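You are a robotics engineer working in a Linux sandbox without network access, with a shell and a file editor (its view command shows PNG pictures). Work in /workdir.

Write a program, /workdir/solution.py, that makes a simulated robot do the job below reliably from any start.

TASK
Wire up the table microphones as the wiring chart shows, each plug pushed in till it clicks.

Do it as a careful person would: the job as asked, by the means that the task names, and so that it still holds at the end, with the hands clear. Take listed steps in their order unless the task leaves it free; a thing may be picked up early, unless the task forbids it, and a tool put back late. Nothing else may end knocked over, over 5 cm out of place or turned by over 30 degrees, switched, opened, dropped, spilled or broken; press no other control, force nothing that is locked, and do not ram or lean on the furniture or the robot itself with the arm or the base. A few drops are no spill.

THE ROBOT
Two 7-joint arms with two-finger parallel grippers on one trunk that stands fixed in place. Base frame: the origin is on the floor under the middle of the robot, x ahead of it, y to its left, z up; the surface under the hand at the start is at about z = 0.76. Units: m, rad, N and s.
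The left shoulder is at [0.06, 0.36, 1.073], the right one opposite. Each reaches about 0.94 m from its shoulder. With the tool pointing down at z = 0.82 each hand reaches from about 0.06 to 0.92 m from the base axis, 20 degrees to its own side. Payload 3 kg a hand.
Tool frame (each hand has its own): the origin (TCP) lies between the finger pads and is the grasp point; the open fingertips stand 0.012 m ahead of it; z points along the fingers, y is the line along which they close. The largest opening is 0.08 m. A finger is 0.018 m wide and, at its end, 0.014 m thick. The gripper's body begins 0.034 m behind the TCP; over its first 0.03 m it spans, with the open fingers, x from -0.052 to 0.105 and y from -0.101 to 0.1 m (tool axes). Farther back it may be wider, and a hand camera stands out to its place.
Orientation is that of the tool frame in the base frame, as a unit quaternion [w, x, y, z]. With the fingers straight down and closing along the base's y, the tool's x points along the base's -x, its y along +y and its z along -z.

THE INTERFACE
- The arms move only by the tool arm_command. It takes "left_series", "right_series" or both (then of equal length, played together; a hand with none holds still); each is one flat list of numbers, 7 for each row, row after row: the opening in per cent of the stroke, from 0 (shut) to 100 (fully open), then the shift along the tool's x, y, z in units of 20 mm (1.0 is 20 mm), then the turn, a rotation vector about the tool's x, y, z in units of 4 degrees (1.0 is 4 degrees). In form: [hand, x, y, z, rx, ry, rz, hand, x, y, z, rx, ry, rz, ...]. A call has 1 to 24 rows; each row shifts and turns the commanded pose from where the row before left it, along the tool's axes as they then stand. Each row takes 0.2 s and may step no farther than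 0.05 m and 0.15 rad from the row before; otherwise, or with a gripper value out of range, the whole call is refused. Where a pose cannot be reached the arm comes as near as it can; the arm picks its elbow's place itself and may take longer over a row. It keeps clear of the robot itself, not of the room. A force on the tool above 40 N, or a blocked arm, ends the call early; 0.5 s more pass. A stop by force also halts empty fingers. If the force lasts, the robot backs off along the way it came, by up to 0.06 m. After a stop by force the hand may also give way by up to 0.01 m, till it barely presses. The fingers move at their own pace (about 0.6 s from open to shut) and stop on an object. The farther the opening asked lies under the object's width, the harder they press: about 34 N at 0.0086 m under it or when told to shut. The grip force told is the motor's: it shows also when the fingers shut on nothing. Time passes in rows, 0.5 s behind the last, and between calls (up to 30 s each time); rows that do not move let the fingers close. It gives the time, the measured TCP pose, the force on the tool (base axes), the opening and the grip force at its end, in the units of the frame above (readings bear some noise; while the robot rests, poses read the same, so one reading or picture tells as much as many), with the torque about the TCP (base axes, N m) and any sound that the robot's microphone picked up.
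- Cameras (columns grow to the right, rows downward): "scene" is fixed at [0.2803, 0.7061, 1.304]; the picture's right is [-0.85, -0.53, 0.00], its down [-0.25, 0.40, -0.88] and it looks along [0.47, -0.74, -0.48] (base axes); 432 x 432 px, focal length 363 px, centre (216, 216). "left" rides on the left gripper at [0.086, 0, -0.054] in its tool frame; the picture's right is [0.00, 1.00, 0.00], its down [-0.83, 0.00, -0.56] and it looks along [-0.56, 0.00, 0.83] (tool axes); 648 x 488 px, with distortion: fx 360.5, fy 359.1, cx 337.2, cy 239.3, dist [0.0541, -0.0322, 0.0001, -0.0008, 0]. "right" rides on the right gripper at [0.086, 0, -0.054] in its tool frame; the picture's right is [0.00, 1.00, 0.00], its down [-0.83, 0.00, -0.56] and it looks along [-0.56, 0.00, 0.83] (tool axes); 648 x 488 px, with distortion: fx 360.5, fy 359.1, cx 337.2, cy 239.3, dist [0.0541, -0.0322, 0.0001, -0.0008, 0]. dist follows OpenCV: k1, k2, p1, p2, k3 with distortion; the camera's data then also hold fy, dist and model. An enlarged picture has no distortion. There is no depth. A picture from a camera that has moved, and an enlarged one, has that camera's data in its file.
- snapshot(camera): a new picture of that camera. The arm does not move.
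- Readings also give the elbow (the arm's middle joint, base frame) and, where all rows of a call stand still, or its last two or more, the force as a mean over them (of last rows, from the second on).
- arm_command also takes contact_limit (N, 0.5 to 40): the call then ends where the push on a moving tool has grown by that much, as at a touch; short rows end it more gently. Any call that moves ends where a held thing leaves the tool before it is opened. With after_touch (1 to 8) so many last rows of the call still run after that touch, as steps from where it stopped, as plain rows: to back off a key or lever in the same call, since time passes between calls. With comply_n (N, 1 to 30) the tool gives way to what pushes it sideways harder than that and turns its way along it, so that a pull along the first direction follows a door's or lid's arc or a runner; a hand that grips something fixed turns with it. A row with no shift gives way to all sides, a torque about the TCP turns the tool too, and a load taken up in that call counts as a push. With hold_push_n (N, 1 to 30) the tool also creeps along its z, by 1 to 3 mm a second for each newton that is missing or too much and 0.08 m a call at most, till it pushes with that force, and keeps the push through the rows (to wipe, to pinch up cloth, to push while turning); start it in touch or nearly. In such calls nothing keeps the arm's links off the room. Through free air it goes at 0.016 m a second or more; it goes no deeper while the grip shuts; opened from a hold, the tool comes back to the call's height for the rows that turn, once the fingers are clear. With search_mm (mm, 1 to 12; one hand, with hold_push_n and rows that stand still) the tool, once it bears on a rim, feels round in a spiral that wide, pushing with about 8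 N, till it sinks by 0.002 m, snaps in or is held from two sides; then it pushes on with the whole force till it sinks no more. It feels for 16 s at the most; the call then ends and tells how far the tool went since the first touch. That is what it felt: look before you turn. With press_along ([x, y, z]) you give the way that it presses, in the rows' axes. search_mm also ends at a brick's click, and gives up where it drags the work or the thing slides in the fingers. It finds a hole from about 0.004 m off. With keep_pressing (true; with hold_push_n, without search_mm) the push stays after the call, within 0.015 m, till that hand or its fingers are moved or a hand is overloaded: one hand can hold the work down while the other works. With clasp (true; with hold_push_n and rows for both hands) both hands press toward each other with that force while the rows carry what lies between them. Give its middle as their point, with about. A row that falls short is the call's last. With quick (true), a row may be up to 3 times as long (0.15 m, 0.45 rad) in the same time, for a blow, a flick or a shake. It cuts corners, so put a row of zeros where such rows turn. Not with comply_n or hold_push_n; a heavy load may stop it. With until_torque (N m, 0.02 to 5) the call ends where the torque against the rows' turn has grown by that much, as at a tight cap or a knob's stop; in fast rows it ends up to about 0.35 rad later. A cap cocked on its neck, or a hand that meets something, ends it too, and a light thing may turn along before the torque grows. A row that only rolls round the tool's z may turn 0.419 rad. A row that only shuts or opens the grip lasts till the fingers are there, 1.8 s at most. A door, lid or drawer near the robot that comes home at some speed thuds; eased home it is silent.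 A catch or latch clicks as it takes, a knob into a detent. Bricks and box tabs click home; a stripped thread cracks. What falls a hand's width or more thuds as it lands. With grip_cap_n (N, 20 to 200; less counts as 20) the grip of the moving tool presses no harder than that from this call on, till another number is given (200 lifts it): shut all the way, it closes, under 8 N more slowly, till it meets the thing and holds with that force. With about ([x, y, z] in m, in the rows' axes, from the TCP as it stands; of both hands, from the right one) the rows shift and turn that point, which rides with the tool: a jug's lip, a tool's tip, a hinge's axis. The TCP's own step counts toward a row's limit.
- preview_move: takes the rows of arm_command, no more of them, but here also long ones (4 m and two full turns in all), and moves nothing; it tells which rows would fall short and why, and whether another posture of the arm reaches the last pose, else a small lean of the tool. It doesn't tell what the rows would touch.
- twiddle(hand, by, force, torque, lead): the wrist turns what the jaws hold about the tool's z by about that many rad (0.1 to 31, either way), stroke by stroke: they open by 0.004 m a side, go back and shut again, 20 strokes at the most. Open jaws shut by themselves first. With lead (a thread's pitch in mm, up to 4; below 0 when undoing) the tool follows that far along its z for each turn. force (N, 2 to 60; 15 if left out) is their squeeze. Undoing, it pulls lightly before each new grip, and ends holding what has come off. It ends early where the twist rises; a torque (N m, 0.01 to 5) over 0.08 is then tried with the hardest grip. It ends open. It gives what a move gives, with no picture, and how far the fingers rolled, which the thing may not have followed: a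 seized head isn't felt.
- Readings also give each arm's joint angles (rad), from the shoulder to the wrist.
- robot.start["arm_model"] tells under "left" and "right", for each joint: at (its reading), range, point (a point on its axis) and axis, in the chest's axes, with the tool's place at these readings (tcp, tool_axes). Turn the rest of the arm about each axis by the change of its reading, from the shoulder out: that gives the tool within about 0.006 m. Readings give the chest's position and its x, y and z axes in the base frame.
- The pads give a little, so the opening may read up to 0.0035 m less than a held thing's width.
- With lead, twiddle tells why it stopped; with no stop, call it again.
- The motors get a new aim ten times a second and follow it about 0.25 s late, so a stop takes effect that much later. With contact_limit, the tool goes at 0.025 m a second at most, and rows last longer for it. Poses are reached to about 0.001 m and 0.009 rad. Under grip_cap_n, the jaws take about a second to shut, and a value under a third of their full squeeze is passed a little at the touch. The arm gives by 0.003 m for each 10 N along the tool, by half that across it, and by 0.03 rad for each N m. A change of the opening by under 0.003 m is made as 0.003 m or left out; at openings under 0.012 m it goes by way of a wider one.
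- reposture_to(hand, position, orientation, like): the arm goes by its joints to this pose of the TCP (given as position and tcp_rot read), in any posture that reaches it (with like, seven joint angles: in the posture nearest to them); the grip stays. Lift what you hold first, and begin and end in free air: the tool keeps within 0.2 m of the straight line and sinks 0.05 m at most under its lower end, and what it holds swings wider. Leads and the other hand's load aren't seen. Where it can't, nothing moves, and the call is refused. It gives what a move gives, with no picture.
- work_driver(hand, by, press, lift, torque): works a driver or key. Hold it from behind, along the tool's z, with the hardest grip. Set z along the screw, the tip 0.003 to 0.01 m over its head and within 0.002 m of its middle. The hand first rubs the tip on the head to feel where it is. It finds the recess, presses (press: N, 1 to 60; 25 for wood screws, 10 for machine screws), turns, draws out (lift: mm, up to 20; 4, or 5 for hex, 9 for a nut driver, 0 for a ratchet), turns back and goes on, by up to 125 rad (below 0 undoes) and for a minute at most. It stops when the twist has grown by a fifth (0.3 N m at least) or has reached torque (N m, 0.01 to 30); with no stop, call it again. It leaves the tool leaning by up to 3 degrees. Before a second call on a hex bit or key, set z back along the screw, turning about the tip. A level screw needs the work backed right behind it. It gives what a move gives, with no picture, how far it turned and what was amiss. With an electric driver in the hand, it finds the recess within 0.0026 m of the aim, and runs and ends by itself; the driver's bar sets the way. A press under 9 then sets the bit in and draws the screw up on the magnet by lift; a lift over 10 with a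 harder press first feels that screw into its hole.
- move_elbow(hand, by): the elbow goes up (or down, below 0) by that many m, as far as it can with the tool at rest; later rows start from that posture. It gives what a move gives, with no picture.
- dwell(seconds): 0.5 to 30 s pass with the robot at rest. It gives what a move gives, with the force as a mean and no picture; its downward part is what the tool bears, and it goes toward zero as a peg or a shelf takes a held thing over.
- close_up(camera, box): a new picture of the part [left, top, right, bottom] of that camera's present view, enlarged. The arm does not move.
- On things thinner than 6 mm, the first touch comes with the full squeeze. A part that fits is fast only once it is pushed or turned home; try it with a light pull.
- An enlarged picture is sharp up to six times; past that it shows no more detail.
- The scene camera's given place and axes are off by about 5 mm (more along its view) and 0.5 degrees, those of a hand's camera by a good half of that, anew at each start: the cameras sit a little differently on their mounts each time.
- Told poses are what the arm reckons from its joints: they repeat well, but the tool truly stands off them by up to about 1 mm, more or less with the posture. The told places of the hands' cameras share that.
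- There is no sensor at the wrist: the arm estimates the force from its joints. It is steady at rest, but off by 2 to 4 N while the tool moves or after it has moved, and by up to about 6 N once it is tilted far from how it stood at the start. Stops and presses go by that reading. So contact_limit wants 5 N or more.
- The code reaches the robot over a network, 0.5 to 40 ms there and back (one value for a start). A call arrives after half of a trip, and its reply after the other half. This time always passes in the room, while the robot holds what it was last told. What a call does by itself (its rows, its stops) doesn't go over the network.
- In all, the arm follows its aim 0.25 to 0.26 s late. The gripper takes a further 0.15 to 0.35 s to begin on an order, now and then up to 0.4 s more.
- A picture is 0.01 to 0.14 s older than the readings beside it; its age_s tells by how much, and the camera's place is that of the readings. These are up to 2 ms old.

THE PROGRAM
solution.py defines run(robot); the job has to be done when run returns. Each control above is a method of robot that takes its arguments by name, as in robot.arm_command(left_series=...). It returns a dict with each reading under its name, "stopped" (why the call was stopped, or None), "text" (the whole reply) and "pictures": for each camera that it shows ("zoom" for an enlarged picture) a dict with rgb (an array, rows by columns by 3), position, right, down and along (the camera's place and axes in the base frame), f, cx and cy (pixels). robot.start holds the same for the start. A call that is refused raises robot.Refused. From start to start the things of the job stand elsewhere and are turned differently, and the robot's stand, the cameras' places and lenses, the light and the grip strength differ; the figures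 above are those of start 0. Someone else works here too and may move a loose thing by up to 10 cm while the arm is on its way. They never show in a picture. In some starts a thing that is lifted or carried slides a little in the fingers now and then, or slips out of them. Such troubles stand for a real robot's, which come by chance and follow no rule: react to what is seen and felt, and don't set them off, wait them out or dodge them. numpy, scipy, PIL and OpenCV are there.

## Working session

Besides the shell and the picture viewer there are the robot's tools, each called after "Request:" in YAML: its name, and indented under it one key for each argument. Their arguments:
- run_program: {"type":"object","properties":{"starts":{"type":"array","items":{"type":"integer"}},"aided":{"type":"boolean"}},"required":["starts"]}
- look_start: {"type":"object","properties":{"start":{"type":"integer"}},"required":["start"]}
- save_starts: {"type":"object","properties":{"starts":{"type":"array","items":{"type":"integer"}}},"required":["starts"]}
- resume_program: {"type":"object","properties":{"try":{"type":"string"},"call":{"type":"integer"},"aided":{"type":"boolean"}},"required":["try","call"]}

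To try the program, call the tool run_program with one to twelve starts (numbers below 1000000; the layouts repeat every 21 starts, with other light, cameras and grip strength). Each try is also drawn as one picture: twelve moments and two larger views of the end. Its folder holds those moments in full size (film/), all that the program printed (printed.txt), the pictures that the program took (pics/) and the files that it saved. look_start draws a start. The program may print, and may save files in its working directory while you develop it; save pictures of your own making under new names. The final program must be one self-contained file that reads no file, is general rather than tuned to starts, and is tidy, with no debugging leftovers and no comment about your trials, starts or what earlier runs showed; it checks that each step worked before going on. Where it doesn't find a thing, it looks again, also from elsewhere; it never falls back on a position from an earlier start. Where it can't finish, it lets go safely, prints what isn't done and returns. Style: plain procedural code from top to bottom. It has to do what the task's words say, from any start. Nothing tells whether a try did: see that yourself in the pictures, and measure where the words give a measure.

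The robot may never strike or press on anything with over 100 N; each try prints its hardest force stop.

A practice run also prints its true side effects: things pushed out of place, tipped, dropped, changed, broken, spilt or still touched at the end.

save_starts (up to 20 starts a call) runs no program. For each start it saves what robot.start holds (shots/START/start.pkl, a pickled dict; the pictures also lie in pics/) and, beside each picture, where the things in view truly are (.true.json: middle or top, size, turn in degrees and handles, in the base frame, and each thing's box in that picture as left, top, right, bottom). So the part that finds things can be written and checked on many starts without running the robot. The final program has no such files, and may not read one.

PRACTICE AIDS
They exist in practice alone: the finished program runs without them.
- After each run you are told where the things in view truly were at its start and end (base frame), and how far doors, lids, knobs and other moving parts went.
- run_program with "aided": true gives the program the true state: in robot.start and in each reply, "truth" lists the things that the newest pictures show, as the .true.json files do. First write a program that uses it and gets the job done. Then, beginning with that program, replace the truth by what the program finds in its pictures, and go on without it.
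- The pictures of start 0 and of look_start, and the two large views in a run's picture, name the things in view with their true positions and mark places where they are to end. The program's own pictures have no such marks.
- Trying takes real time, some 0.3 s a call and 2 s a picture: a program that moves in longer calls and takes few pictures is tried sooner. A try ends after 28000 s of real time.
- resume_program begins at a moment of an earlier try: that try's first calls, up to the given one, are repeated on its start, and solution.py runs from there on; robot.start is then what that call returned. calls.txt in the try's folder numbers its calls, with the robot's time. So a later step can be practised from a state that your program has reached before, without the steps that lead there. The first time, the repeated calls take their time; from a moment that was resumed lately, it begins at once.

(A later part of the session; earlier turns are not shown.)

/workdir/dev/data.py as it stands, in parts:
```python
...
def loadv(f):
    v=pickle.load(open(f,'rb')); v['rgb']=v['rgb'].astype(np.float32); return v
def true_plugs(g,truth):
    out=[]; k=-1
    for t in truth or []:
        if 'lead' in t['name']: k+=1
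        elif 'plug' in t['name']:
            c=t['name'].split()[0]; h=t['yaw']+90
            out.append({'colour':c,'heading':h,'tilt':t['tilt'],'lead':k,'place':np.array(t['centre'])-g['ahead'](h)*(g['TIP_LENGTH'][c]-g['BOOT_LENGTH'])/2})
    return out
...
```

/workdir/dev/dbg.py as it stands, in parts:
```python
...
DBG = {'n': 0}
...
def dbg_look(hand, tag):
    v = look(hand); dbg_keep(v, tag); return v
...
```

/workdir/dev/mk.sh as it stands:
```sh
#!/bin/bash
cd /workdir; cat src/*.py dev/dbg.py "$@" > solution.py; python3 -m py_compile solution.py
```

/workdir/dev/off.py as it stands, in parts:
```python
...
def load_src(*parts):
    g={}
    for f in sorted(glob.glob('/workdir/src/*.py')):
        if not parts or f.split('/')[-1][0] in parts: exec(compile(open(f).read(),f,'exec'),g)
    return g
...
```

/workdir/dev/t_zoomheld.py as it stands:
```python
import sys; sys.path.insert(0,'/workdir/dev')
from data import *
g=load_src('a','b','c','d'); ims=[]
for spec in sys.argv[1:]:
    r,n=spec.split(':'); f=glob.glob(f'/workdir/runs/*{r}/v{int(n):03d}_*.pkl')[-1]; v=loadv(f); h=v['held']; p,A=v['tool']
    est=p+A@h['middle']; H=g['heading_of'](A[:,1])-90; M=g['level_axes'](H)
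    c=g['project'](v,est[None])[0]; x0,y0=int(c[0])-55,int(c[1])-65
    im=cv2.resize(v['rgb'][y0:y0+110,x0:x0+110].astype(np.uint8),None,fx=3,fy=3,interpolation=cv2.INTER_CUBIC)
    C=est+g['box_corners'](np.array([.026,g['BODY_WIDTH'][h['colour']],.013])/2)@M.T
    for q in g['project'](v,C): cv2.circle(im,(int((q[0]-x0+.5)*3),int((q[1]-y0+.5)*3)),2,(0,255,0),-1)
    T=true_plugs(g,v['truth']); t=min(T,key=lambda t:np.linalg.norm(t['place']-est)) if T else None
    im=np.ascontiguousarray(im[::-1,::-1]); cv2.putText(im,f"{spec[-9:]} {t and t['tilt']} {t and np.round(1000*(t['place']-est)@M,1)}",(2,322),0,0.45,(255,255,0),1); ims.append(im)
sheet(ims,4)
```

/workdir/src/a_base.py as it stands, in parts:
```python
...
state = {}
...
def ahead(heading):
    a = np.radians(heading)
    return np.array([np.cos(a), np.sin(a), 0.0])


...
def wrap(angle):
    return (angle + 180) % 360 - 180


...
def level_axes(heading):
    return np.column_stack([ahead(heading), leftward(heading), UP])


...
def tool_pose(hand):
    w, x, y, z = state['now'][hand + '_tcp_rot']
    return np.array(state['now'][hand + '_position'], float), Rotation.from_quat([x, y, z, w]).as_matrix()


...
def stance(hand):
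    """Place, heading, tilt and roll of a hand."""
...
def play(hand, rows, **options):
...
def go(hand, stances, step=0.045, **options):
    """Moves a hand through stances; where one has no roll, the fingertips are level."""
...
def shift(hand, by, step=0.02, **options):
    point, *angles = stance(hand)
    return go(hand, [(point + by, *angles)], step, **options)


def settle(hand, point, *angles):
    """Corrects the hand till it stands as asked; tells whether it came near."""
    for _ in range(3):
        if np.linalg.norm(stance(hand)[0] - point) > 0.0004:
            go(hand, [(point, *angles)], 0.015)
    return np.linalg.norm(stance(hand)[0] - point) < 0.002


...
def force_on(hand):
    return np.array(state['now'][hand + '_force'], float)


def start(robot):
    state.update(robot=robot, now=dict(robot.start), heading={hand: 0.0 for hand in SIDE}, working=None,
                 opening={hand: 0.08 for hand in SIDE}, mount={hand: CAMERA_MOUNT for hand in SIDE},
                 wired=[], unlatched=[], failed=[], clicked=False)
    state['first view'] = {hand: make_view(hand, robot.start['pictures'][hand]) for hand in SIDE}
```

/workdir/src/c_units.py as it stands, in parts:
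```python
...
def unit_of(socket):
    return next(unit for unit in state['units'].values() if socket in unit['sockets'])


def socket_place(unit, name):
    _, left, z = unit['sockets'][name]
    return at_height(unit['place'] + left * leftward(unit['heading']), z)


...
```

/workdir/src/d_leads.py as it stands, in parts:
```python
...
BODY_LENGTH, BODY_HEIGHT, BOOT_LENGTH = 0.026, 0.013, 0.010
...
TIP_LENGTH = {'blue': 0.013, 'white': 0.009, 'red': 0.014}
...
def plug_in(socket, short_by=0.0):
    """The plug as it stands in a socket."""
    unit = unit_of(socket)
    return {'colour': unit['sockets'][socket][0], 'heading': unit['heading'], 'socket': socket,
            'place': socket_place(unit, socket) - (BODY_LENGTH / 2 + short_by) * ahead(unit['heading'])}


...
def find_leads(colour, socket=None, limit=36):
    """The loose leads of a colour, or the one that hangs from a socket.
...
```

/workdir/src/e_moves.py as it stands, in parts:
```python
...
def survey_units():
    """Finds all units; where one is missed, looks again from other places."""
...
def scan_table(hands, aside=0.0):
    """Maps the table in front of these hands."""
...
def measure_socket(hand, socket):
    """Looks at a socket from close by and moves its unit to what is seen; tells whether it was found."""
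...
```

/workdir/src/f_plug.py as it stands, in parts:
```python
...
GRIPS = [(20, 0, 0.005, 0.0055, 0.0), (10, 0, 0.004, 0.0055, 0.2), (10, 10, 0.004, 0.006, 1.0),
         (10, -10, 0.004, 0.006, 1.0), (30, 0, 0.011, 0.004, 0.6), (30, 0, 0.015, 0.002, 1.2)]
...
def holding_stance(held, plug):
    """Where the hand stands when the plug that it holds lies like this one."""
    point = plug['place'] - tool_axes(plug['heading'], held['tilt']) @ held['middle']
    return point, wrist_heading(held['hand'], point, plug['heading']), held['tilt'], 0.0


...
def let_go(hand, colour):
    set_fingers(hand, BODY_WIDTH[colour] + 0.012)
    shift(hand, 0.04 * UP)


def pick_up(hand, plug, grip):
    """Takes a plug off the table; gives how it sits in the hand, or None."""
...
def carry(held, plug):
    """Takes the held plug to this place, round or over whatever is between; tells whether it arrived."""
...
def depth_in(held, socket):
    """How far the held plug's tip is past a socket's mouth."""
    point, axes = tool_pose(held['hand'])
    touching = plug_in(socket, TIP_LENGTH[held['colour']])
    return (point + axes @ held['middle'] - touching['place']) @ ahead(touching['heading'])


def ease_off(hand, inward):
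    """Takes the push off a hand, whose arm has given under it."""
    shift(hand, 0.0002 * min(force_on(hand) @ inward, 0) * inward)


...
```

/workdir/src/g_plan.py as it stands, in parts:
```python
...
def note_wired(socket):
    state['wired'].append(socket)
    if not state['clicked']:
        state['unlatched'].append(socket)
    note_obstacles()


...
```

Request:
run_program:
  starts: [44,42,46,43]
  aided: true

```text
start 44: the program ran to its end; ended at 57 s after 49 calls; force stops 2, the hardest at 40 N; side effects: none; picture: runs/031_start44/film.png
truly, at the start (base frame, m): red audio lead middle [0.627, -0.005, 0.763]; red audio plug middle [0.613, 0.159, 0.766], turned 5.0 degrees; red audio plug middle [0.64, -0.169, 0.766], turned -175.0 degrees; white usb lead middle [0.654, 0.076, 0.763]; white usb plug middle [0.662, 0.238, 0.766], turned -3.0 degrees; white usb plug middle [0.646, -0.086, 0.766], turned 177.0 degrees; blue network lead middle [0.699, 0.061, 0.763]; blue network plug middle [0.701, 0.225, 0.766], turned -1.0 degrees; blue network plug middle [0.698, -0.104, 0.766], turned 179.0 degrees; blue network lead middle [0.664, -0.371, 0.764]; blue network plug middle [0.722, -0.217, 0.766], turned -20.0 degrees; blue network plug middle [0.606, -0.525, 0.767], turned 160.0 degrees; blue network lead middle [0.628, -0.4, 0.763]; blue network plug middle [0.602, -0.238, 0.766], turned 9.0 degrees; blue network plug middle [0.654, -0.563, 0.766], turned -171.0 degrees; blue network lead middle [0.763, -0.452, 0.763]
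truly, at the end (base frame, m): red audio lead middle [0.627, -0.005, 0.763]; red audio plug middle [0.613, 0.159, 0.766], turned 5.0 degrees; red audio plug middle [0.64, -0.169, 0.766], turned -175.0 degrees; white usb lead middle [0.654, 0.076, 0.763]; white usb plug middle [0.662, 0.238, 0.766], turned -3.0 degrees; white usb plug middle [0.646, -0.086, 0.766], turned 177.0 degrees; blue network lead middle [0.699, 0.061, 0.763]; blue network plug middle [0.701, 0.225, 0.766], turned -1.0 degrees; blue network lead middle [0.664, -0.371, 0.764]; blue network plug middle [0.722, -0.217, 0.766], turned -20.0 degrees; blue network plug middle [0.606, -0.525, 0.767], turned 160.0 degrees; blue network lead middle [0.628, -0.4, 0.763]; blue network plug middle [0.602, -0.238, 0.766], turned 9.0 degrees; blue network lead middle [0.763, -0.452, 0.763]; blue network plug middle [0.776, -0.288, 0.766], turned -5.0 degrees; control unit middle [0.861, 0.101, 0.817], turned -83.0 degrees
0.115 0.79 -3.9:6/2 -1.5:9/3 0.4:11/2 1.9:14/5 4.3:12/5 6.3:-0/-0
-0.035 0.79 -8.3:16/-2 -6.4:18/1 -5.3:21/0 -2.9:22/3 -1.2:22/3 1.6:15/3 2.0:21/5 3.8:1/-2
0.005 0.845 -2.7:-1/0 0.1:1/0 0.0:8/1 0.1:12/1 0.2:14/-0 0.1:21/0 2.5:19/-0 4.4:19/-1 6.6:19/-0 9.0:19/-2

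start 42: the program ran to its end; ended at 58 s after 53 calls; force stops 3, the hardest at 40 N; side effects: none; picture: runs/031_start42/film.png
truly, at the start (base frame, m): red audio lead middle [0.609, 0.162, 0.763]; red audio plug middle [0.624, 0.326, 0.766], turned -5.0 degrees; red audio plug middle [0.594, -0.002, 0.766], turned 175.0 degrees; white usb lead middle [0.705, 0.183, 0.763]; white usb plug middle [0.761, 0.335, 0.766], turned -20.0 degrees; white usb plug middle [0.648, 0.031, 0.766], turned 160.0 degrees; blue network lead middle [0.733, 0.087, 0.763]; blue network plug middle [0.767, 0.246, 0.766], turned -4.0 degrees; blue network plug middle [0.691, -0.07, 0.766], turned 170.0 degrees; blue network lead middle [0.701, -0.482, 0.763]; blue network plug middle [0.725, -0.319, 0.766], turned -9.0 degrees; blue network plug middle [0.677, -0.645, 0.766], turned 171.0 degrees; blue network lead middle [0.609, -0.4, 0.763]; blue network plug middle [0.582, -0.238, 0.766], turned 9.0 degrees; blue network plug middle [0.635, -0.563, 0.766], turned -171.0 degrees; blue network lead middle [0.671, -0.33, 0.763]
truly, at the end (base frame, m): red audio lead middle [0.609, 0.162, 0.763]; red audio plug middle [0.624, 0.326, 0.766], turned -5.0 degrees; red audio plug middle [0.594, -0.002, 0.766], turned 175.0 degrees; white usb lead middle [0.705, 0.183, 0.763]; white usb plug middle [0.761, 0.335, 0.766], turned -20.0 degrees; white usb plug middle [0.648, 0.031, 0.766], turned 160.0 degrees; blue network lead middle [0.733, 0.087, 0.763]; blue network plug middle [0.767, 0.246, 0.766], turned -4.0 degrees; blue network plug middle [0.691, -0.07, 0.766], turned 170.0 degrees; blue network lead middle [0.701, -0.482, 0.763]; blue network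 plug middle [0.725, -0.319, 0.766], turned -9.0 degrees; blue network plug middle [0.677, -0.645, 0.766], turned 171.0 degrees; blue network lead middle [0.609, -0.4, 0.763]; blue network plug middle [0.582, -0.238, 0.766], turned 9.0 degrees; blue network lead middle [0.671, -0.33, 0.763]; blue network plug middle [0.648, -0.167, 0.766], turned 11.0 degrees
0.115 0.79 -5.3:11/1 -2.0:8/3 -0.2:9/3 1.2:11/4 3.1:12/4 5.1:14/5 7.4:14/5 9.3:12/6 11.2:14/6 12.9:-1/1
-0.035 0.79 -11.9:2/-1 -11.0:7/-1 -10.5:12/-0 -9.5:15/-1 -7.5:16/0 -6.5:20/-0 -4.0:21/3 -1.9:-2/0
0.005 0.845 -3.2:-3/-0 -0.8:-2/-0 -0.3:2/0 -0.3:11/-0 -0.3:16/0 -0.3:21/0 3.3:18/-0 4.9:14/-2 5.3:21/-1 7.8:20/-0

start 46: the program ran to its end; ended at 51 s after 46 calls; force stops 1, the hardest at 40 N; side effects: none; picture: runs/031_start46/film.png
truly, at the start (base frame, m): red audio lead middle [0.647, 0.127, 0.763]; red audio plug middle [0.669, 0.291, 0.766], turned -8.0 degrees; red audio plug middle [0.625, -0.036, 0.766], turned 172.0 degrees; white usb lead middle [0.727, 0.188, 0.763]; white usb plug middle [0.739, 0.35, 0.766], turned -4.0 degrees; white usb plug middle [0.698, 0.028, 0.766], turned 164.0 degrees; blue network lead middle [0.73, 0.116, 0.764]; blue network plug middle [0.721, 0.28, 0.767], turned 4.0 degrees; blue network plug middle [0.73, -0.048, 0.766], turned 177.0 degrees; blue network lead middle [0.618, -0.398, 0.763]; blue network plug middle [0.618, -0.233, 0.766], turned 0.0 degrees; blue network plug middle [0.618, -0.562, 0.766], turned -180.0 degrees; blue network lead middle [0.75, -0.319, 0.763]; blue network plug middle [0.744, -0.155, 0.766], turned 2.0 degrees; blue network plug middle [0.755, -0.483, 0.766], turned -178.0 degrees; blue network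 lead middle [0.666, -0.299, 0.763]
truly, at the end (base frame, m): red audio lead middle [0.647, 0.127, 0.763]; red audio plug middle [0.669, 0.291, 0.766], turned -8.0 degrees; red audio plug middle [0.625, -0.036, 0.766], turned 172.0 degrees; white usb lead middle [0.727, 0.188, 0.763]; white usb plug middle [0.739, 0.35, 0.766], turned -4.0 degrees; white usb plug middle [0.698, 0.028, 0.766], turned 164.0 degrees; blue network lead middle [0.73, 0.116, 0.764]; blue network plug middle [0.721, 0.28, 0.767], turned 4.0 degrees; blue network plug middle [0.73, -0.048, 0.766], turned 177.0 degrees; blue network lead middle [0.618, -0.398, 0.763]; blue network plug middle [0.618, -0.233, 0.766], turned 0.0 degrees; blue network plug middle [0.618, -0.562, 0.766], turned -180.0 degrees; blue network lead middle [0.75, -0.319, 0.763]; blue network plug middle [0.744, -0.155, 0.766], turned 2.0 degrees; blue network plug middle [0.755, -0.483, 0.766], turned -178.0 degrees; blue network lead middle [0.666, -0.299, 0.763]
0.115 0.79 -3.1:15/2 -3.0:19/1 -0.8:21/3 1.6:20/4 4.0:18/4 4.5:23/4 6.9:22/4 9.5:17/6 11.8:20/6 13.6:17/6
-0.035 0.79 -5.9:7/-2
0.005 0.845 -2.2:3/-2 0.3:2/-2 0.2:9/-2 0.3:13/-3 0.3:19/-2 2.2:22/-2 3.7:23/-2 6.1:20/-3 7.8:21/-3 9.7:21/-2

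start 43: the program ran to its end; ended at 61 s after 55 calls; force stops 0; side effects: none; picture: runs/031_start43/film.png
truly, at the start (base frame, m): red audio lead middle [0.607, 0.075, 0.763]; red audio plug middle [0.603, 0.24, 0.766], turned 1.0 degrees; red audio plug middle [0.611, -0.09, 0.766], turned -179.0 degrees; white usb lead middle [0.685, 0.107, 0.763]; white usb plug middle [0.648, 0.265, 0.766], turned 8.0 degrees; white usb plug middle [0.736, -0.047, 0.766], turned -163.0 degrees; blue network lead middle [0.706, 0.009, 0.765]; blue network plug middle [0.701, 0.172, 0.766], turned 10.0 degrees; blue network plug middle [0.686, -0.154, 0.766], turned 171.0 degrees; blue network lead middle [0.731, -0.312, 0.763]; blue network plug middle [0.724, -0.148, 0.766], turned 1.0 degrees; blue network plug middle [0.743, -0.476, 0.766], turned -176.0 degrees; blue network lead middle [0.609, -0.39, 0.763]; blue network plug middle [0.58, -0.228, 0.766], turned 10.0 degrees; blue network plug middle [0.637, -0.552, 0.766], turned -170.0 degrees; blue network lead middle [0.715, -0.414, 0.763]
truly, at the end (base frame, m): red audio lead middle [0.607, 0.075, 0.763]; red audio plug middle [0.603, 0.24, 0.766], turned 1.0 degrees; red audio plug middle [0.611, -0.09, 0.766], turned -179.0 degrees; white usb lead middle [0.685, 0.107, 0.763]; white usb plug middle [0.648, 0.265, 0.766], turned 8.0 degrees; white usb plug middle [0.736, -0.047, 0.766], turned -163.0 degrees; blue network lead middle [0.706, 0.009, 0.765]; blue network plug middle [0.701, 0.172, 0.766], turned 10.0 degrees; blue network plug middle [0.686, -0.154, 0.766], turned 171.0 degrees; blue network lead middle [0.731, -0.312, 0.763]; blue network plug middle [0.724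, -0.148, 0.766], turned 1.0 degrees; blue network plug middle [0.743, -0.476, 0.766], turned -176.0 degrees; blue network lead middle [0.609, -0.39, 0.763]; blue network plug middle [0.58, -0.228, 0.766], turned 10.0 degrees; blue network plug middle [0.637, -0.552, 0.766], turned -170.0 degrees; blue network lead middle [0.715, -0.414, 0.763]
0.115 0.79 -3.0:10/3 -1.8:14/3 -0.2:16/4 3.0:14/4 4.7:12/3 6.8:14/4 8.6:13/6 10.9:11/4 11.3:17/5 13.4:16/6
-0.035 0.79 -7.6:16/-1 -5.8:17/2 -4.6:18/3 -2.5:19/3 -2.2:22/2 0.1:19/4 2.1:23/5 3.0:21/3 4.6:24/3 7.1:24/6
0.005 0.845 -1.9:-1/-0 -0.0:-0/-1 1.8:-1/0 2.2:3/0 2.2:11/-0 2.3:15/0 2.3:19/1 5.2:20/-1 5.2:23/-2 9.0:17/0
```

```bash
cd /workdir
cat > dev/q2.py <<'E'

def insert(held, socket):
    hand, length, axes = held['hand'], TIP_LENGTH[held['colour']], level_axes(unit_of(socket)['heading'])
    inward = axes[:, 0]
    carry(held, plug_in(socket, length + 0.025))
    dbg_look(hand, 'before')
    state['clicked'] = False
    settle(hand, *holding_stance(held, plug_in(socket, length + 0.004)))
    f0 = force_on(hand) @ axes; p0 = stance(hand)[0]; out = []
    def note(tag):
        f = force_on(hand) @ axes - f0; q = 1000 * (stance(hand)[0] - p0) @ axes
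        out.append(f"{tag}{1000 * depth_in(held, socket):.1f}:{-f[0]:.0f}({q[1]:.1f},{q[2]:.1f})" + '*' * state['clicked']); return -f[0]
    shift(hand, 0.0065 * inward, 0.0015); note('')
    latch = None; last = 0
    for k in range(12):
        was = depth_in(held, socket)
        shift(hand, 0.002 * inward, 0.002); f = note('')
        if state['clicked'] or (f > 7 and last > 7 and depth_in(held, socket) - was > 0.0014): break
        last = f
    for size in (0.018, 0.024, 0.030, 0.036):
        if state['clicked']: break
        here = stance(hand)
        back = (p0 + ((here[0] - p0) @ inward - 0.008) * inward, *here[1:])
        go(hand, [back], 0.004); settle(hand, *back); note('b')
        A = tool_pose(hand)[1]; o = state['opening'][hand] / 0.0008
        r = play(hand, [[o, *(A.T @ inward * size / 0.02), 0, 0, 0], [o, *(A.T @ inward * (0.014 - size) / 0.02), 0, 0, 0]])
        note(f'T{size * 1000:.0f}>' + ('STOP' if r['stopped'] else ''))
        if not state['clicked']:
            for k in range(6):
                shift(hand, 0.002 * inward, 0.002)
                if note('') > 6 or state['clicked']: break
    ease_off(hand, inward)
    print(socket, ' '.join(out))
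    return True

def run(robot):
    start(robot); survey_units(); state['moves'] = 0
    scan_table(['right'])
    lead = min(find_leads('blue'), key=lambda l: l['cord'][:, 0].mean() + (l['cord'][:, 1].mean() > -0.2))
    plug = max(lead['plugs'], key=lambda p: p['place'][1])
    socket = 'seat 2 OUT'
    measure_socket('right', socket); held = pick_up('right', plug, GRIPS[0])
    if held:
        insert(held, socket); let_go('right', 'blue'); was = socket_place(unit_of(socket), socket)
        v = dbg_look('right', 'after'); print('moved', [(np.round(1000 * (p['place'] - plug_in(socket)['place']), 0), round(wrap(p['heading'] - plug_in(socket)['heading']))) for p in dbg_true() if np.linalg.norm(p['place'] - was) < 0.05])
    if DBG.get('red', True):
        scan_table(['left']); lead = find_leads('red')[0]
        plug = max(lead['plugs'], key=lambda p: p['place'][1]); socket = 'control REC'
        measure_socket('left', socket); held = pick_up('left', plug, GRIPS[4])
        if held:
            insert(held, socket); let_go('left', 'red'); was = socket_place(unit_of(socket), socket); note_wired(socket)
            v = dbg_look('left', 'after'); print('moved', [(np.round(1000 * (p['place'] - plug_in(socket)['place']), 0), round(wrap(p['heading'] - plug_in(socket)['heading']))) for p in dbg_true() if np.linalg.norm(p['place'] - was) < 0.05])
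            scan_table(['left']); lead = find_leads('red', socket)[0]; socket = 'recorder IN'
            measure_socket('left', socket); held = pick_up('left', lead['plugs'][1], GRIPS[0])
            if held:
                insert(held, socket); let_go('left', 'red'); was = socket_place(unit_of(socket), socket)
                v = dbg_look('left', 'after'); print('moved', [(np.round(1000 * (p['place'] - plug_in(socket)['place']), 0), round(wrap(p['heading'] - plug_in(socket)['heading']))) for p in dbg_true() if np.linalg.norm(p['place'] - was) < 0.05])
E
cat >> dev/dbg.py <<'E'
def dbg_true():
    out = []
    for t in state['now'].get('truth') or []:
        if 'plug' in t['name']:
            c = t['name'].split()[0]; h = t['yaw'] + 90
            out.append({'colour': c, 'heading': h, 'tilt': t['tilt'], 'place': np.array(t['centre']) - ahead(h) * (TIP_LENGTH[c] - BOOT_LENGTH) / 2})
    return out
E
dev/mk.sh dev/q2.py
```

```text
(no output)
```

Request:
run_program:
  starts: [44,21,0]
  aided: true

```text
start 44: the program ran to its end; ended at 132 s after 124 calls; force stops 0; side effects: none; picture: runs/032_start44/film.png
truly, at the start (base frame, m): red audio lead middle [0.627, -0.005, 0.763]; red audio plug middle [0.613, 0.159, 0.766], turned 5.0 degrees; red audio plug middle [0.64, -0.169, 0.766], turned -175.0 degrees; white usb lead middle [0.654, 0.076, 0.763]; white usb plug middle [0.662, 0.238, 0.766], turned -3.0 degrees; white usb plug middle [0.646, -0.086, 0.766], turned 177.0 degrees; blue network lead middle [0.699, 0.061, 0.763]; blue network plug middle [0.701, 0.225, 0.766], turned -1.0 degrees; blue network plug middle [0.698, -0.104, 0.766], turned 179.0 degrees; blue network lead middle [0.664, -0.371, 0.764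]; blue network plug middle [0.722, -0.217, 0.766], turned -20.0 degrees; blue network plug middle [0.606, -0.525, 0.767], turned 160.0 degrees; blue network lead middle [0.628, -0.4, 0.763]; blue network plug middle [0.602, -0.238, 0.766], turned 9.0 degrees; blue network plug middle [0.654, -0.563, 0.766], turned -171.0 degrees; blue network lead middle [0.763, -0.452, 0.763]
truly, at the end (base frame, m): red audio lead middle [0.653, 0.063, 0.769]; red audio plug middle [0.749, 0.173, 0.784], turned -82.0 degrees; red audio plug middle [0.629, -0.096, 0.766], turned -180.0 degrees; white usb lead middle [0.654, 0.076, 0.763]; white usb plug middle [0.662, 0.238, 0.766], turned -3.0 degrees; white usb plug middle [0.646, -0.086, 0.766], turned 177.0 degrees; blue network lead middle [0.699, 0.061, 0.763]; blue network plug middle [0.701, 0.225, 0.766], turned -1.0 degrees; blue network plug middle [0.698, -0.104, 0.766], turned 179.0 degrees; blue network lead middle [0.695, -0.376, 0.764]; blue network plug middle [0.723, -0.216, 0.766], turned -10.0 degrees; blue network plug middle [0.626, -0.517, 0.767], turned 138.0 degrees; blue network lead middle [0.714, -0.396, 0.769]; blue network plug middle [0.832, -0.307, 0.784], turned -85.0 degrees; blue network plug middle [0.649, -0.543, 0.766], turned 165.0 degrees; blue network lead middle [0.763, -0.452, 0.763]
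seat 2 OUT 2.6:1(-0.4,0.6) 3.7:3(-0.3,0.6) 4.8:6(-0.6,0.4) 6.9:5(-0.4,0.5) 8.0:9(-0.6,0.6) 9.1:11(-0.7,0.8) 10.8:12(-1.1,0.5) b2.6:5(0.3,-0.9) T18>16.6:2(-2.2,-1.2) 16.6:7(-2.2,-1.2) b8.8:-2(-0.8,0.1) T24>23.4:-3(-0.2,-0.1) 23.8:1(-0.9,0.4) 25.6:3(-3.3,0.1) 27.3:5(-3.3,0.0) 29.0:6(-3.4,0.2) 30.6:6(-3.6,0.7) b22.5:-3(0.0,0.0) T30>36.5:-5(0.7,0.6) 36.9:1(0.2,0.7) 38.0:4(-1.3,0.6) 40.2:5(-2.7,0.4) 42.3:6(-2.9,0.5) 43.4:7(-3.0,0.8) b35.4:-2(1.5,0.8) T36>49.7:-7(-1.5,0.5) 49.7:-0(-1.5,0.5) 49.7:8(-1.5,0.7)
moved [(array([35.,  2.,  0.]), 0), (array([-20.,  20., -18.]), 80)]
control REC 1.4:4(-0.6,0.0) 2.8:8(-0.7,-0.1) 5.2:5(-0.4,0.0) 5.7:8(-0.4,0.1) 6.4:12(-0.6,0.1) 7.4:16(-0.3,0.2) 7.9:20(-0.7,0.3) 11.4:17(-0.5,0.3)*
moved [(array([-0., -1.,  0.]), 1)]

start 21: the program ran to its end; ended at 141 s after 123 calls; force stops 0; side effects: none; picture: runs/032_start21/film.png
truly, at the start (base frame, m): red audio lead middle [0.609, 0.162, 0.763]; red audio plug middle [0.624, 0.327, 0.766], turned -5.0 degrees; red audio plug middle [0.594, -0.002, 0.766], turned 175.0 degrees; white usb lead middle [0.705, 0.183, 0.763]; white usb plug middle [0.761, 0.336, 0.766], turned -20.0 degrees; white usb plug middle [0.648, 0.031, 0.766], turned 160.0 degrees; blue network lead middle [0.733, 0.088, 0.763]; blue network plug middle [0.767, 0.246, 0.766], turned -4.0 degrees; blue network plug middle [0.691, -0.07, 0.766], turned 170.0 degrees; blue network lead middle [0.701, -0.482, 0.763]; blue network plug middle [0.725, -0.319, 0.766], turned -9.0 degrees; blue network plug middle [0.677, -0.644, 0.766], turned 171.0 degrees; blue network lead middle [0.609, -0.4, 0.763]; blue network plug middle [0.582, -0.238, 0.766], turned 9.0 degrees; blue network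 plug middle [0.636, -0.562, 0.766], turned -171.0 degrees; blue network lead middle [0.671, -0.329, 0.763]
truly, at the end (base frame, m): red audio lead middle [0.676, 0.183, 0.803]; red audio plug middle [0.766, 0.218, 0.784], turned -90.0 degrees; red audio plug middle [0.765, 0.166, 0.84], turned -89.0 degrees; white usb lead middle [0.705, 0.183, 0.763]; white usb plug middle [0.761, 0.336, 0.766], turned -20.0 degrees; white usb plug middle [0.648, 0.031, 0.766], turned 160.0 degrees; blue network lead middle [0.733, 0.088, 0.763]; blue network plug middle [0.767, 0.246, 0.766], turned -4.0 degrees; blue network plug middle [0.691, -0.07, 0.766], turned 170.0 degrees; blue network lead middle [0.701, -0.482, 0.763]; blue network plug middle [0.725, -0.319, 0.766], turned -9.0 degrees; blue network plug middle [0.677, -0.644, 0.766], turned 171.0 degrees; blue network lead middle [0.674, -0.344, 0.769]; blue network plug middle [0.787, -0.256, 0.784], turned -90.0 degrees; blue network plug middle [0.626, -0.497, 0.766], turned 173.0 degrees; blue network lead middle [0.671, -0.329, 0.763]
seat 2 OUT 1.7:1(0.0,0.6) 3.1:4(0.0,0.6) 4.9:5(0.1,0.7) 6.5:6(0.2,0.8) 7.4:9(0.1,0.6) 8.7:11(0.4,0.6) 10.2:14(-0.1,0.5) b0.8:-3(0.6,0.7) T18>11.6:9(-0.5,0.8)*
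moved [(array([-2., -1.,  0.]), 0)]
control REC 1.2:4(-0.6,-0.4) 3.1:4(-0.4,-0.3) 4.1:7(-0.3,-0.3) 5.4:9(-0.5,-0.1) 7.7:9(-0.3,-0.2) b-0.4:1(-0.3,-0.4) T18>10.8:7(0.1,-0.8)*
moved [(array([-2., -1.,  0.]), 0), (array([  1.,  26., -18.]), 86)]
recorder IN 0.9:3(0.8,0.6) 2.6:3(0.9,0.6) 3.7:4(0.8,0.4) 4.8:8(0.8,0.5) 6.3:13(0.8,0.6) b-2.3:0(0.5,0.0) T18>9.6:6(0.4,0.4)*
moved [(array([-3.,  0.,  0.]), 1)]

start 0: the program ran to its end; ended at 134 s after 120 calls; force stops 0; side effects: none; picture: runs/032_start0/film.png
truly, at the start (base frame, m): red audio lead middle [0.609, 0.162, 0.763]; red audio plug middle [0.624, 0.326, 0.766], turned -5.0 degrees; red audio plug middle [0.594, -0.002, 0.766], turned 175.0 degrees; white usb lead middle [0.705, 0.183, 0.763]; white usb plug middle [0.761, 0.335, 0.766], turned -20.0 degrees; white usb plug middle [0.648, 0.031, 0.766], turned 160.0 degrees; blue network lead middle [0.733, 0.087, 0.763]; blue network plug middle [0.767, 0.246, 0.766], turned -4.0 degrees; blue network plug middle [0.691, -0.07, 0.766], turned 170.0 degrees; blue network lead middle [0.701, -0.482, 0.763]; blue network plug middle [0.725, -0.319, 0.766], turned -9.0 degrees; blue network plug middle [0.677, -0.645, 0.766], turned 171.0 degrees; blue network lead middle [0.609, -0.4, 0.763]; blue network plug middle [0.582, -0.238, 0.766], turned 9.0 degrees; blue network plug middle [0.635, -0.563, 0.766], turned -171.0 degrees; blue network lead middle [0.671, -0.33, 0.763]
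truly, at the end (base frame, m): red audio lead middle [0.676, 0.183, 0.802]; red audio plug middle [0.764, 0.218, 0.784], turned -90.0 degrees; red audio plug middle [0.766, 0.166, 0.84], turned -90.0 degrees; white usb lead middle [0.705, 0.183, 0.763]; white usb plug middle [0.761, 0.335, 0.766], turned -20.0 degrees; white usb plug middle [0.648, 0.031, 0.766], turned 160.0 degrees; blue network lead middle [0.733, 0.087, 0.763]; blue network plug middle [0.767, 0.246, 0.766], turned -4.0 degrees; blue network plug middle [0.691, -0.07, 0.766], turned 170.0 degrees; blue network lead middle [0.701, -0.482, 0.763]; blue network plug middle [0.725, -0.319, 0.766], turned -9.0 degrees; blue network plug middle [0.677, -0.645, 0.766], turned 171.0 degrees; blue network lead middle [0.678, -0.347, 0.769]; blue network plug middle [0.79, -0.258, 0.784], turned -90.0 degrees; blue network plug middle [0.632, -0.499, 0.766], turned 175.0 degrees; blue network lead middle [0.671, -0.33, 0.763]
seat 2 OUT 1.8:0(0.7,0.2) 3.1:3(0.6,0.0) 5.5:4(0.6,0.3) 6.6:6(0.7,0.1) 7.5:9(0.8,0.2) 9.0:10(0.8,0.3) b-0.1:1(-0.1,0.5) T18>14.3:3(-1.9,-0.1)*
moved [(array([ 2., -2.,  0.]), 0)]
control REC 2.0:4(-0.3,-0.4) 2.7:6(-0.3,-0.5) 5.5:4(-0.1,-0.3) 6.7:10(-0.2,-0.3) 7.2:13(-0.1,-0.3) 8.1:18(-0.3,-0.1) 11.0:15(-0.3,-0.4)*
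moved [(array([-0., -0.,  0.]), 0), (array([  5.,  26., -18.]), 86)]
recorder IN 1.8:3(-0.4,-0.2) 3.1:5(-0.4,0.2) 4.8:5(-0.4,-0.1) 5.6:7(-0.2,0.1) 6.9:12(-0.4,0.1) 7.5:15(-0.6,0.3) 9.2:14(-0.7,0.5) b1.2:3(-0.3,0.1) T18>12.1:11(-0.5,0.0)*
moved [(array([ 1., -1.,  0.]), 0)]
```

```bash
cd /workdir
cat > dev/t_along.py <<'E'
import sys; sys.path.insert(0,'/workdir/dev')
from data import *
g=load_src('a','b','c','d'); R={}
for r in sorted(glob.glob('/workdir/runs/03[02]*')):
  n=0
  for f in sorted(glob.glob(r+'/v*_before.pkl')):
    v=loadv(f); T=true_plugs(g,v['truth']); h=v['held']; p,A=v['tool']; est=p+A@h['middle']; H=g['heading_of'](A[:,1])-90
    if not T: continue
    t=min(T,key=lambda t:np.linalg.norm(t['place']-est)); M=g['level_axes'](H)
    if np.linalg.norm(t['place']-est)>0.02 or h['width']<g['BODY_WIDTH'][h['colour']]-0.002: continue
    k=int(f.split('/')[-1][1:4])
    if '030_start44' in r and k>190: continue
    s=g['fit_plug'](v,{'colour':h['colour'],'place':est,'heading':H},(0,0.001,0.005,0,10))
    d=1000*(t['place']-est)@M; e=1000*(s['place']-est)@M
    R.setdefault((h['colour'],round(h['tilt'],-1)),[]).append([*d,t['tilt']-90,e[2],s['pitch'],s['fit']])
for k in sorted(R):
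    a=np.array(R[k]); print(k,len(a),'mean',np.round(a.mean(0),1),'sd',np.round(a.std(0),1))
    print('   along',np.round(a[:,0],1)); print('   up   ',np.round(a[:,2],1)); print('   fitup',np.round(a[:,4],1)); print('   tilt ',np.round(a[:,3])); print('   fitp ',np.round(a[:,5]))
E
python3 dev/t_along.py 2>&1 | cut -c1-220
```

```text
('blue', np.float64(10.0)) 3 mean [-0.1  0.1 -0.8  0.  -0.6 -1.8  0.4] sd [0.9 0.4 0.6 0.  1.1 1.7 0. ]
   along [ 0.9 -1.3  0. ]
   up    [-1.4 -0.8 -0. ]
   fitup [-0.8 -1.9  0.8]
   tilt  [0. 0. 0.]
   fitp  [-3.  0. -3.]
('blue', np.float64(20.0)) 22 mean [-0.6 -0.1  0.1  0.2  0.1 -1.6  0.5] sd [1.5 0.4 0.4 0.8 0.7 2.  0.1]
   along [-2.6  0.1 -2.3  0.7 -3.1  1.2 -2.6 -0.4 -1.5 -3.1  2.5  0.1 -2.1  0.3
 -0.5 -0.1 -0.3  0.5  0.5  1.1 -0.9 -0.2]
   up    [ 0.7 -0.6  0.1 -0.   0.3 -0.1  0.1  0.4 -0.2  0.3 -0.1  0.4  0.9  0.3
  0.1  0.2 -0.3 -0.4  0.5 -0.2 -0.5  0.3]
   fitup [-0.1  0.5 -0.2  0.6 -1.6  0.8 -1.   0.3 -0.  -0.1  1.3  0.3  0.   0.1
 -0.1  0.1 -0.3  0.5  0.7  0.9  0.5 -1.1]
   tilt  [ 0.  0.  0.  0.  2.  0.  0.  0.  0.  0.  0.  0.  3.  0.  0.  0.  0.  0.
  1.  0. -1.  0.]
   fitp  [-1. -2. -1. -3.  3. -4. -0. -2. -2. -3. -3. -2.  1.  1. -3. -3. -3. -4.
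 -3. -3. -3.  4.]
('blue', np.float64(30.0)) 5 mean [-0.1 -0.   0.3  0.2  2.   7.8  0.5] sd [1.4 0.4 0.5 0.4 0.4 2.3 0.1]
   along [-1.  -0.6 -1.  -0.7  2.7]
   up    [ 0.1  0.5 -0.5  0.3  1. ]
   fitup [1.7 1.8 2.1 1.6 2.6]
   tilt  [0. 0. 0. 0. 1.]
   fitp  [ 8. 10. 10.  8.  4.]
('red', np.float64(20.0)) 5 mean [ 1.8 -0.2  0.1  0.   2.5  0.4  0.4] sd [1.6 0.4 0.4 0.  1.7 8.  0. ]
   along [ 3.2 -1.   2.5  3.3  1.1]
   up    [-0.2  0.6  0.1  0.4 -0.5]
   fitup [2.  0.5 1.  4.1 5. ]
   tilt  [0. 0. 0. 0. 0.]
   fitp  [-7. -3. -9. 10. 10.]
('red', np.float64(30.0)) 6 mean [ 2.2 -0.2  0.2  0.   2.3  3.6  0.4] sd [0.8 0.4 0.5 0.  0.3 1.  0. ]
   along [2.7 1.2 1.7 3.6 2.  1.8]
   up    [-0.6  0.5  1.1  0.3  0.2 -0.1]
   fitup [2.2 2.1 2.8 2.  2.1 2.7]
   tilt  [0. 0. 0. 0. 0. 0.]
   fitp  [5. 5. 4. 2. 2. 4.]
('white', np.float64(20.0)) 4 mean [-0.  -0.4 -0.   0.   0.1  0.6  0.3] sd [0.9 0.4 0.4 0.  0.6 1.7 0. ]
   along [ 0.6  1.1 -0.9 -0.8]
   up    [ 0.1  0.5 -0.  -0.6]
   fitup [-0.2  1.  -0.6  0. ]
   tilt  [0. 0. 0. 0.]
   fitp  [ 2. -2.  3.  0.]
('white', np.float64(30.0)) 6 mean [-0.   0.1 -0.7  1.8  1.1  9.   0.3] sd [0.4 0.3 0.9 2.7 1.3 1.9 0. ]
   along [-0.6 -0.1  0.3  0.1  0.5 -0.3]
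   up    [ 0.  -0.3 -0.7 -1.6 -2.1  0.3]
   fitup [ 1.1  2.2  2.2  0.5 -1.3  2.1]
   tilt  [0. 0. 0. 4. 7. 0.]
   fitp  [10. 10. 10. 10.  5.  9.]
```

```bash
cd /workdir && python3 - <<'E'
import sys; sys.path.insert(0,'/workdir/dev')
from data import *
g=load_src('a','b','c','d')
for n in (95,96,97,102,103,104,109,110,111):
    f=glob.glob(f'/workdir/runs/030_start46/v{n:03d}_*.pkl')[0]; v=loadv(f); p,A=v['tool']
    T=[t for t in v['truth'] if t['name']=='white usb plug']; t=min(T,key=lambda t:np.linalg.norm(np.array(t['centre'])-p))
    print(f[-15:],t['centre'],t['yaw'],t['tilt'],t['foot_top_z'],np.round(p,4), v['held'] and np.round(1000*v['held']['middle'],1))
E
grep -n "gripped" runs/030_start46/log.txt | sed -n 11,13p; python3 dev/t_zoomheld.py 030_start46:96 030_start46:97 030_start46:103 030_start46:104 030_start46:110 030_start46:111 030_start44:179 030_start44:180
```

```text
/v095_hover.pkl [0.679, 0.222, 0.766] -17.0 90 [0.76, 0.773] [0.6768 0.215  0.8285] [-0.3 -0.  13.9]
v096_lifted.pkl [0.678, 0.222, 0.807] -17.0 90 [0.8, 0.814] [0.6754 0.2128 0.8197] [-3.2  0.  16.4]
v097_before.pkl [0.731, 0.167, 0.783] -84.0 94 [0.775, 0.791] [0.7205 0.166  0.7972] [-3.2  0.  16.4]
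/v102_hover.pkl [0.615, 0.226, 0.766] -12.0 90 [0.76, 0.773] [0.6126 0.2159 0.8296] [-3.2  0.  16.4]
v103_lifted.pkl [0.615, 0.226, 0.807] -12.0 97 [0.798, 0.816] [0.6125 0.2154 0.8209] [-3.2 -0.  16.2]
v104_before.pkl [0.731, 0.167, 0.782] -84.0 97 [0.773, 0.791] [0.7202 0.1664 0.7966] [-3.2 -0.  16.2]
/v109_hover.pkl [0.669, 0.265, 0.766] -15.0 90 [0.76, 0.773] [0.6681 0.2558 0.8296] [-3.2 -0.  16.2]
v110_lifted.pkl [0.669, 0.266, 0.807] -16.0 90 [0.8, 0.814] [0.6667 0.2563 0.8193] [-3.5  0.  16.6]
v111_before.pkl [0.731, 0.167, 0.785] -84.0 90 [0.778, 0.791] [0.7206 0.1656 0.7973] [-3.5  0.  16.6]
153:[568|95|c426]   gripped 0.0151 [-3.2, 0.224, 16.4] [[0.676, 0.212, 0.779], 72.9, 30.1, -0.035] [-0.7, -0.5, 0.5]
212:[689|102|c527]   gripped 0.0151 [-3.2, -0.308, 16.2] [[0.612, 0.216, 0.779], 77.7, 29.5, -0.122] [-0.2, 0.2, 1.0]
272:[811|109|c626]   gripped 0.0151 [-3.5, 0.148, 16.6] [[0.667, 0.256, 0.779], 74.4, 29.9, 0.046] [-0.2, 0.5, 1.1]
```

View /workdir/v/a.png

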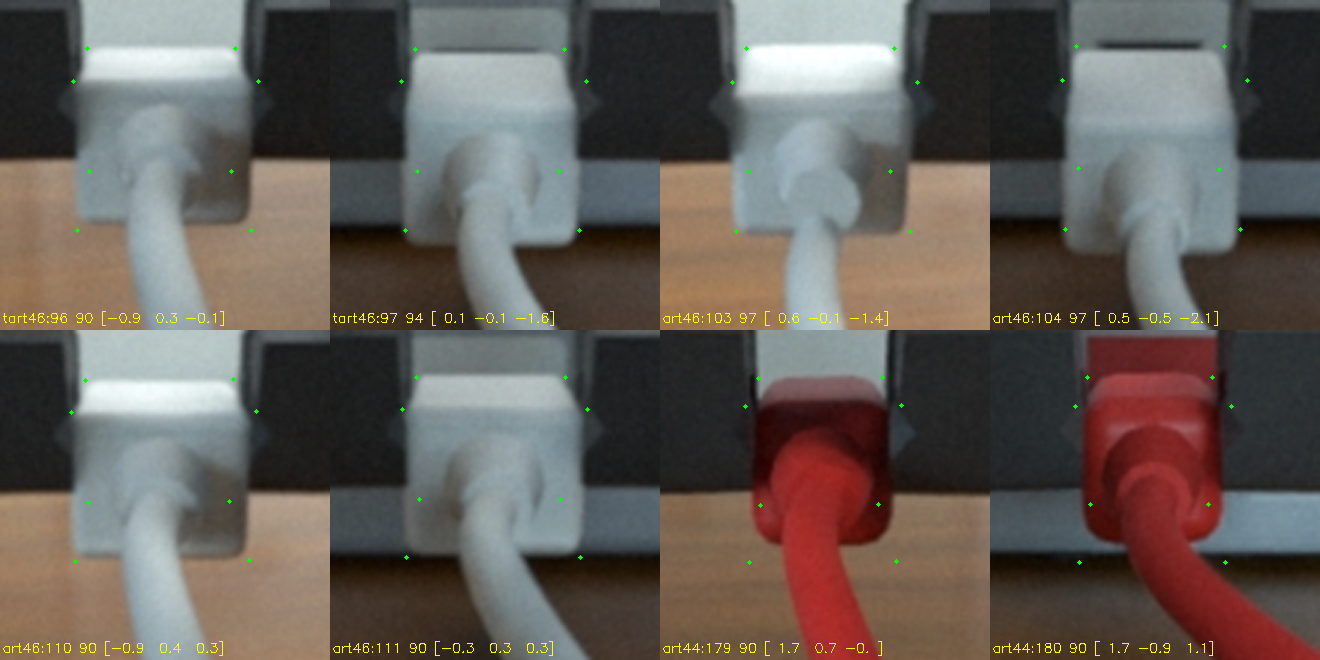

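```bash
cd /workdir && ls runs/030_start4[23]/*before* runs/032_start*/*before* | sed -E 's#runs/([^/]*)/v([0-9]*)_.*#\1:\2#' | awk 'NR%2==1' | head -16 | xargs python3 dev/t_zoomheld.py
```

```text
(no output)
```

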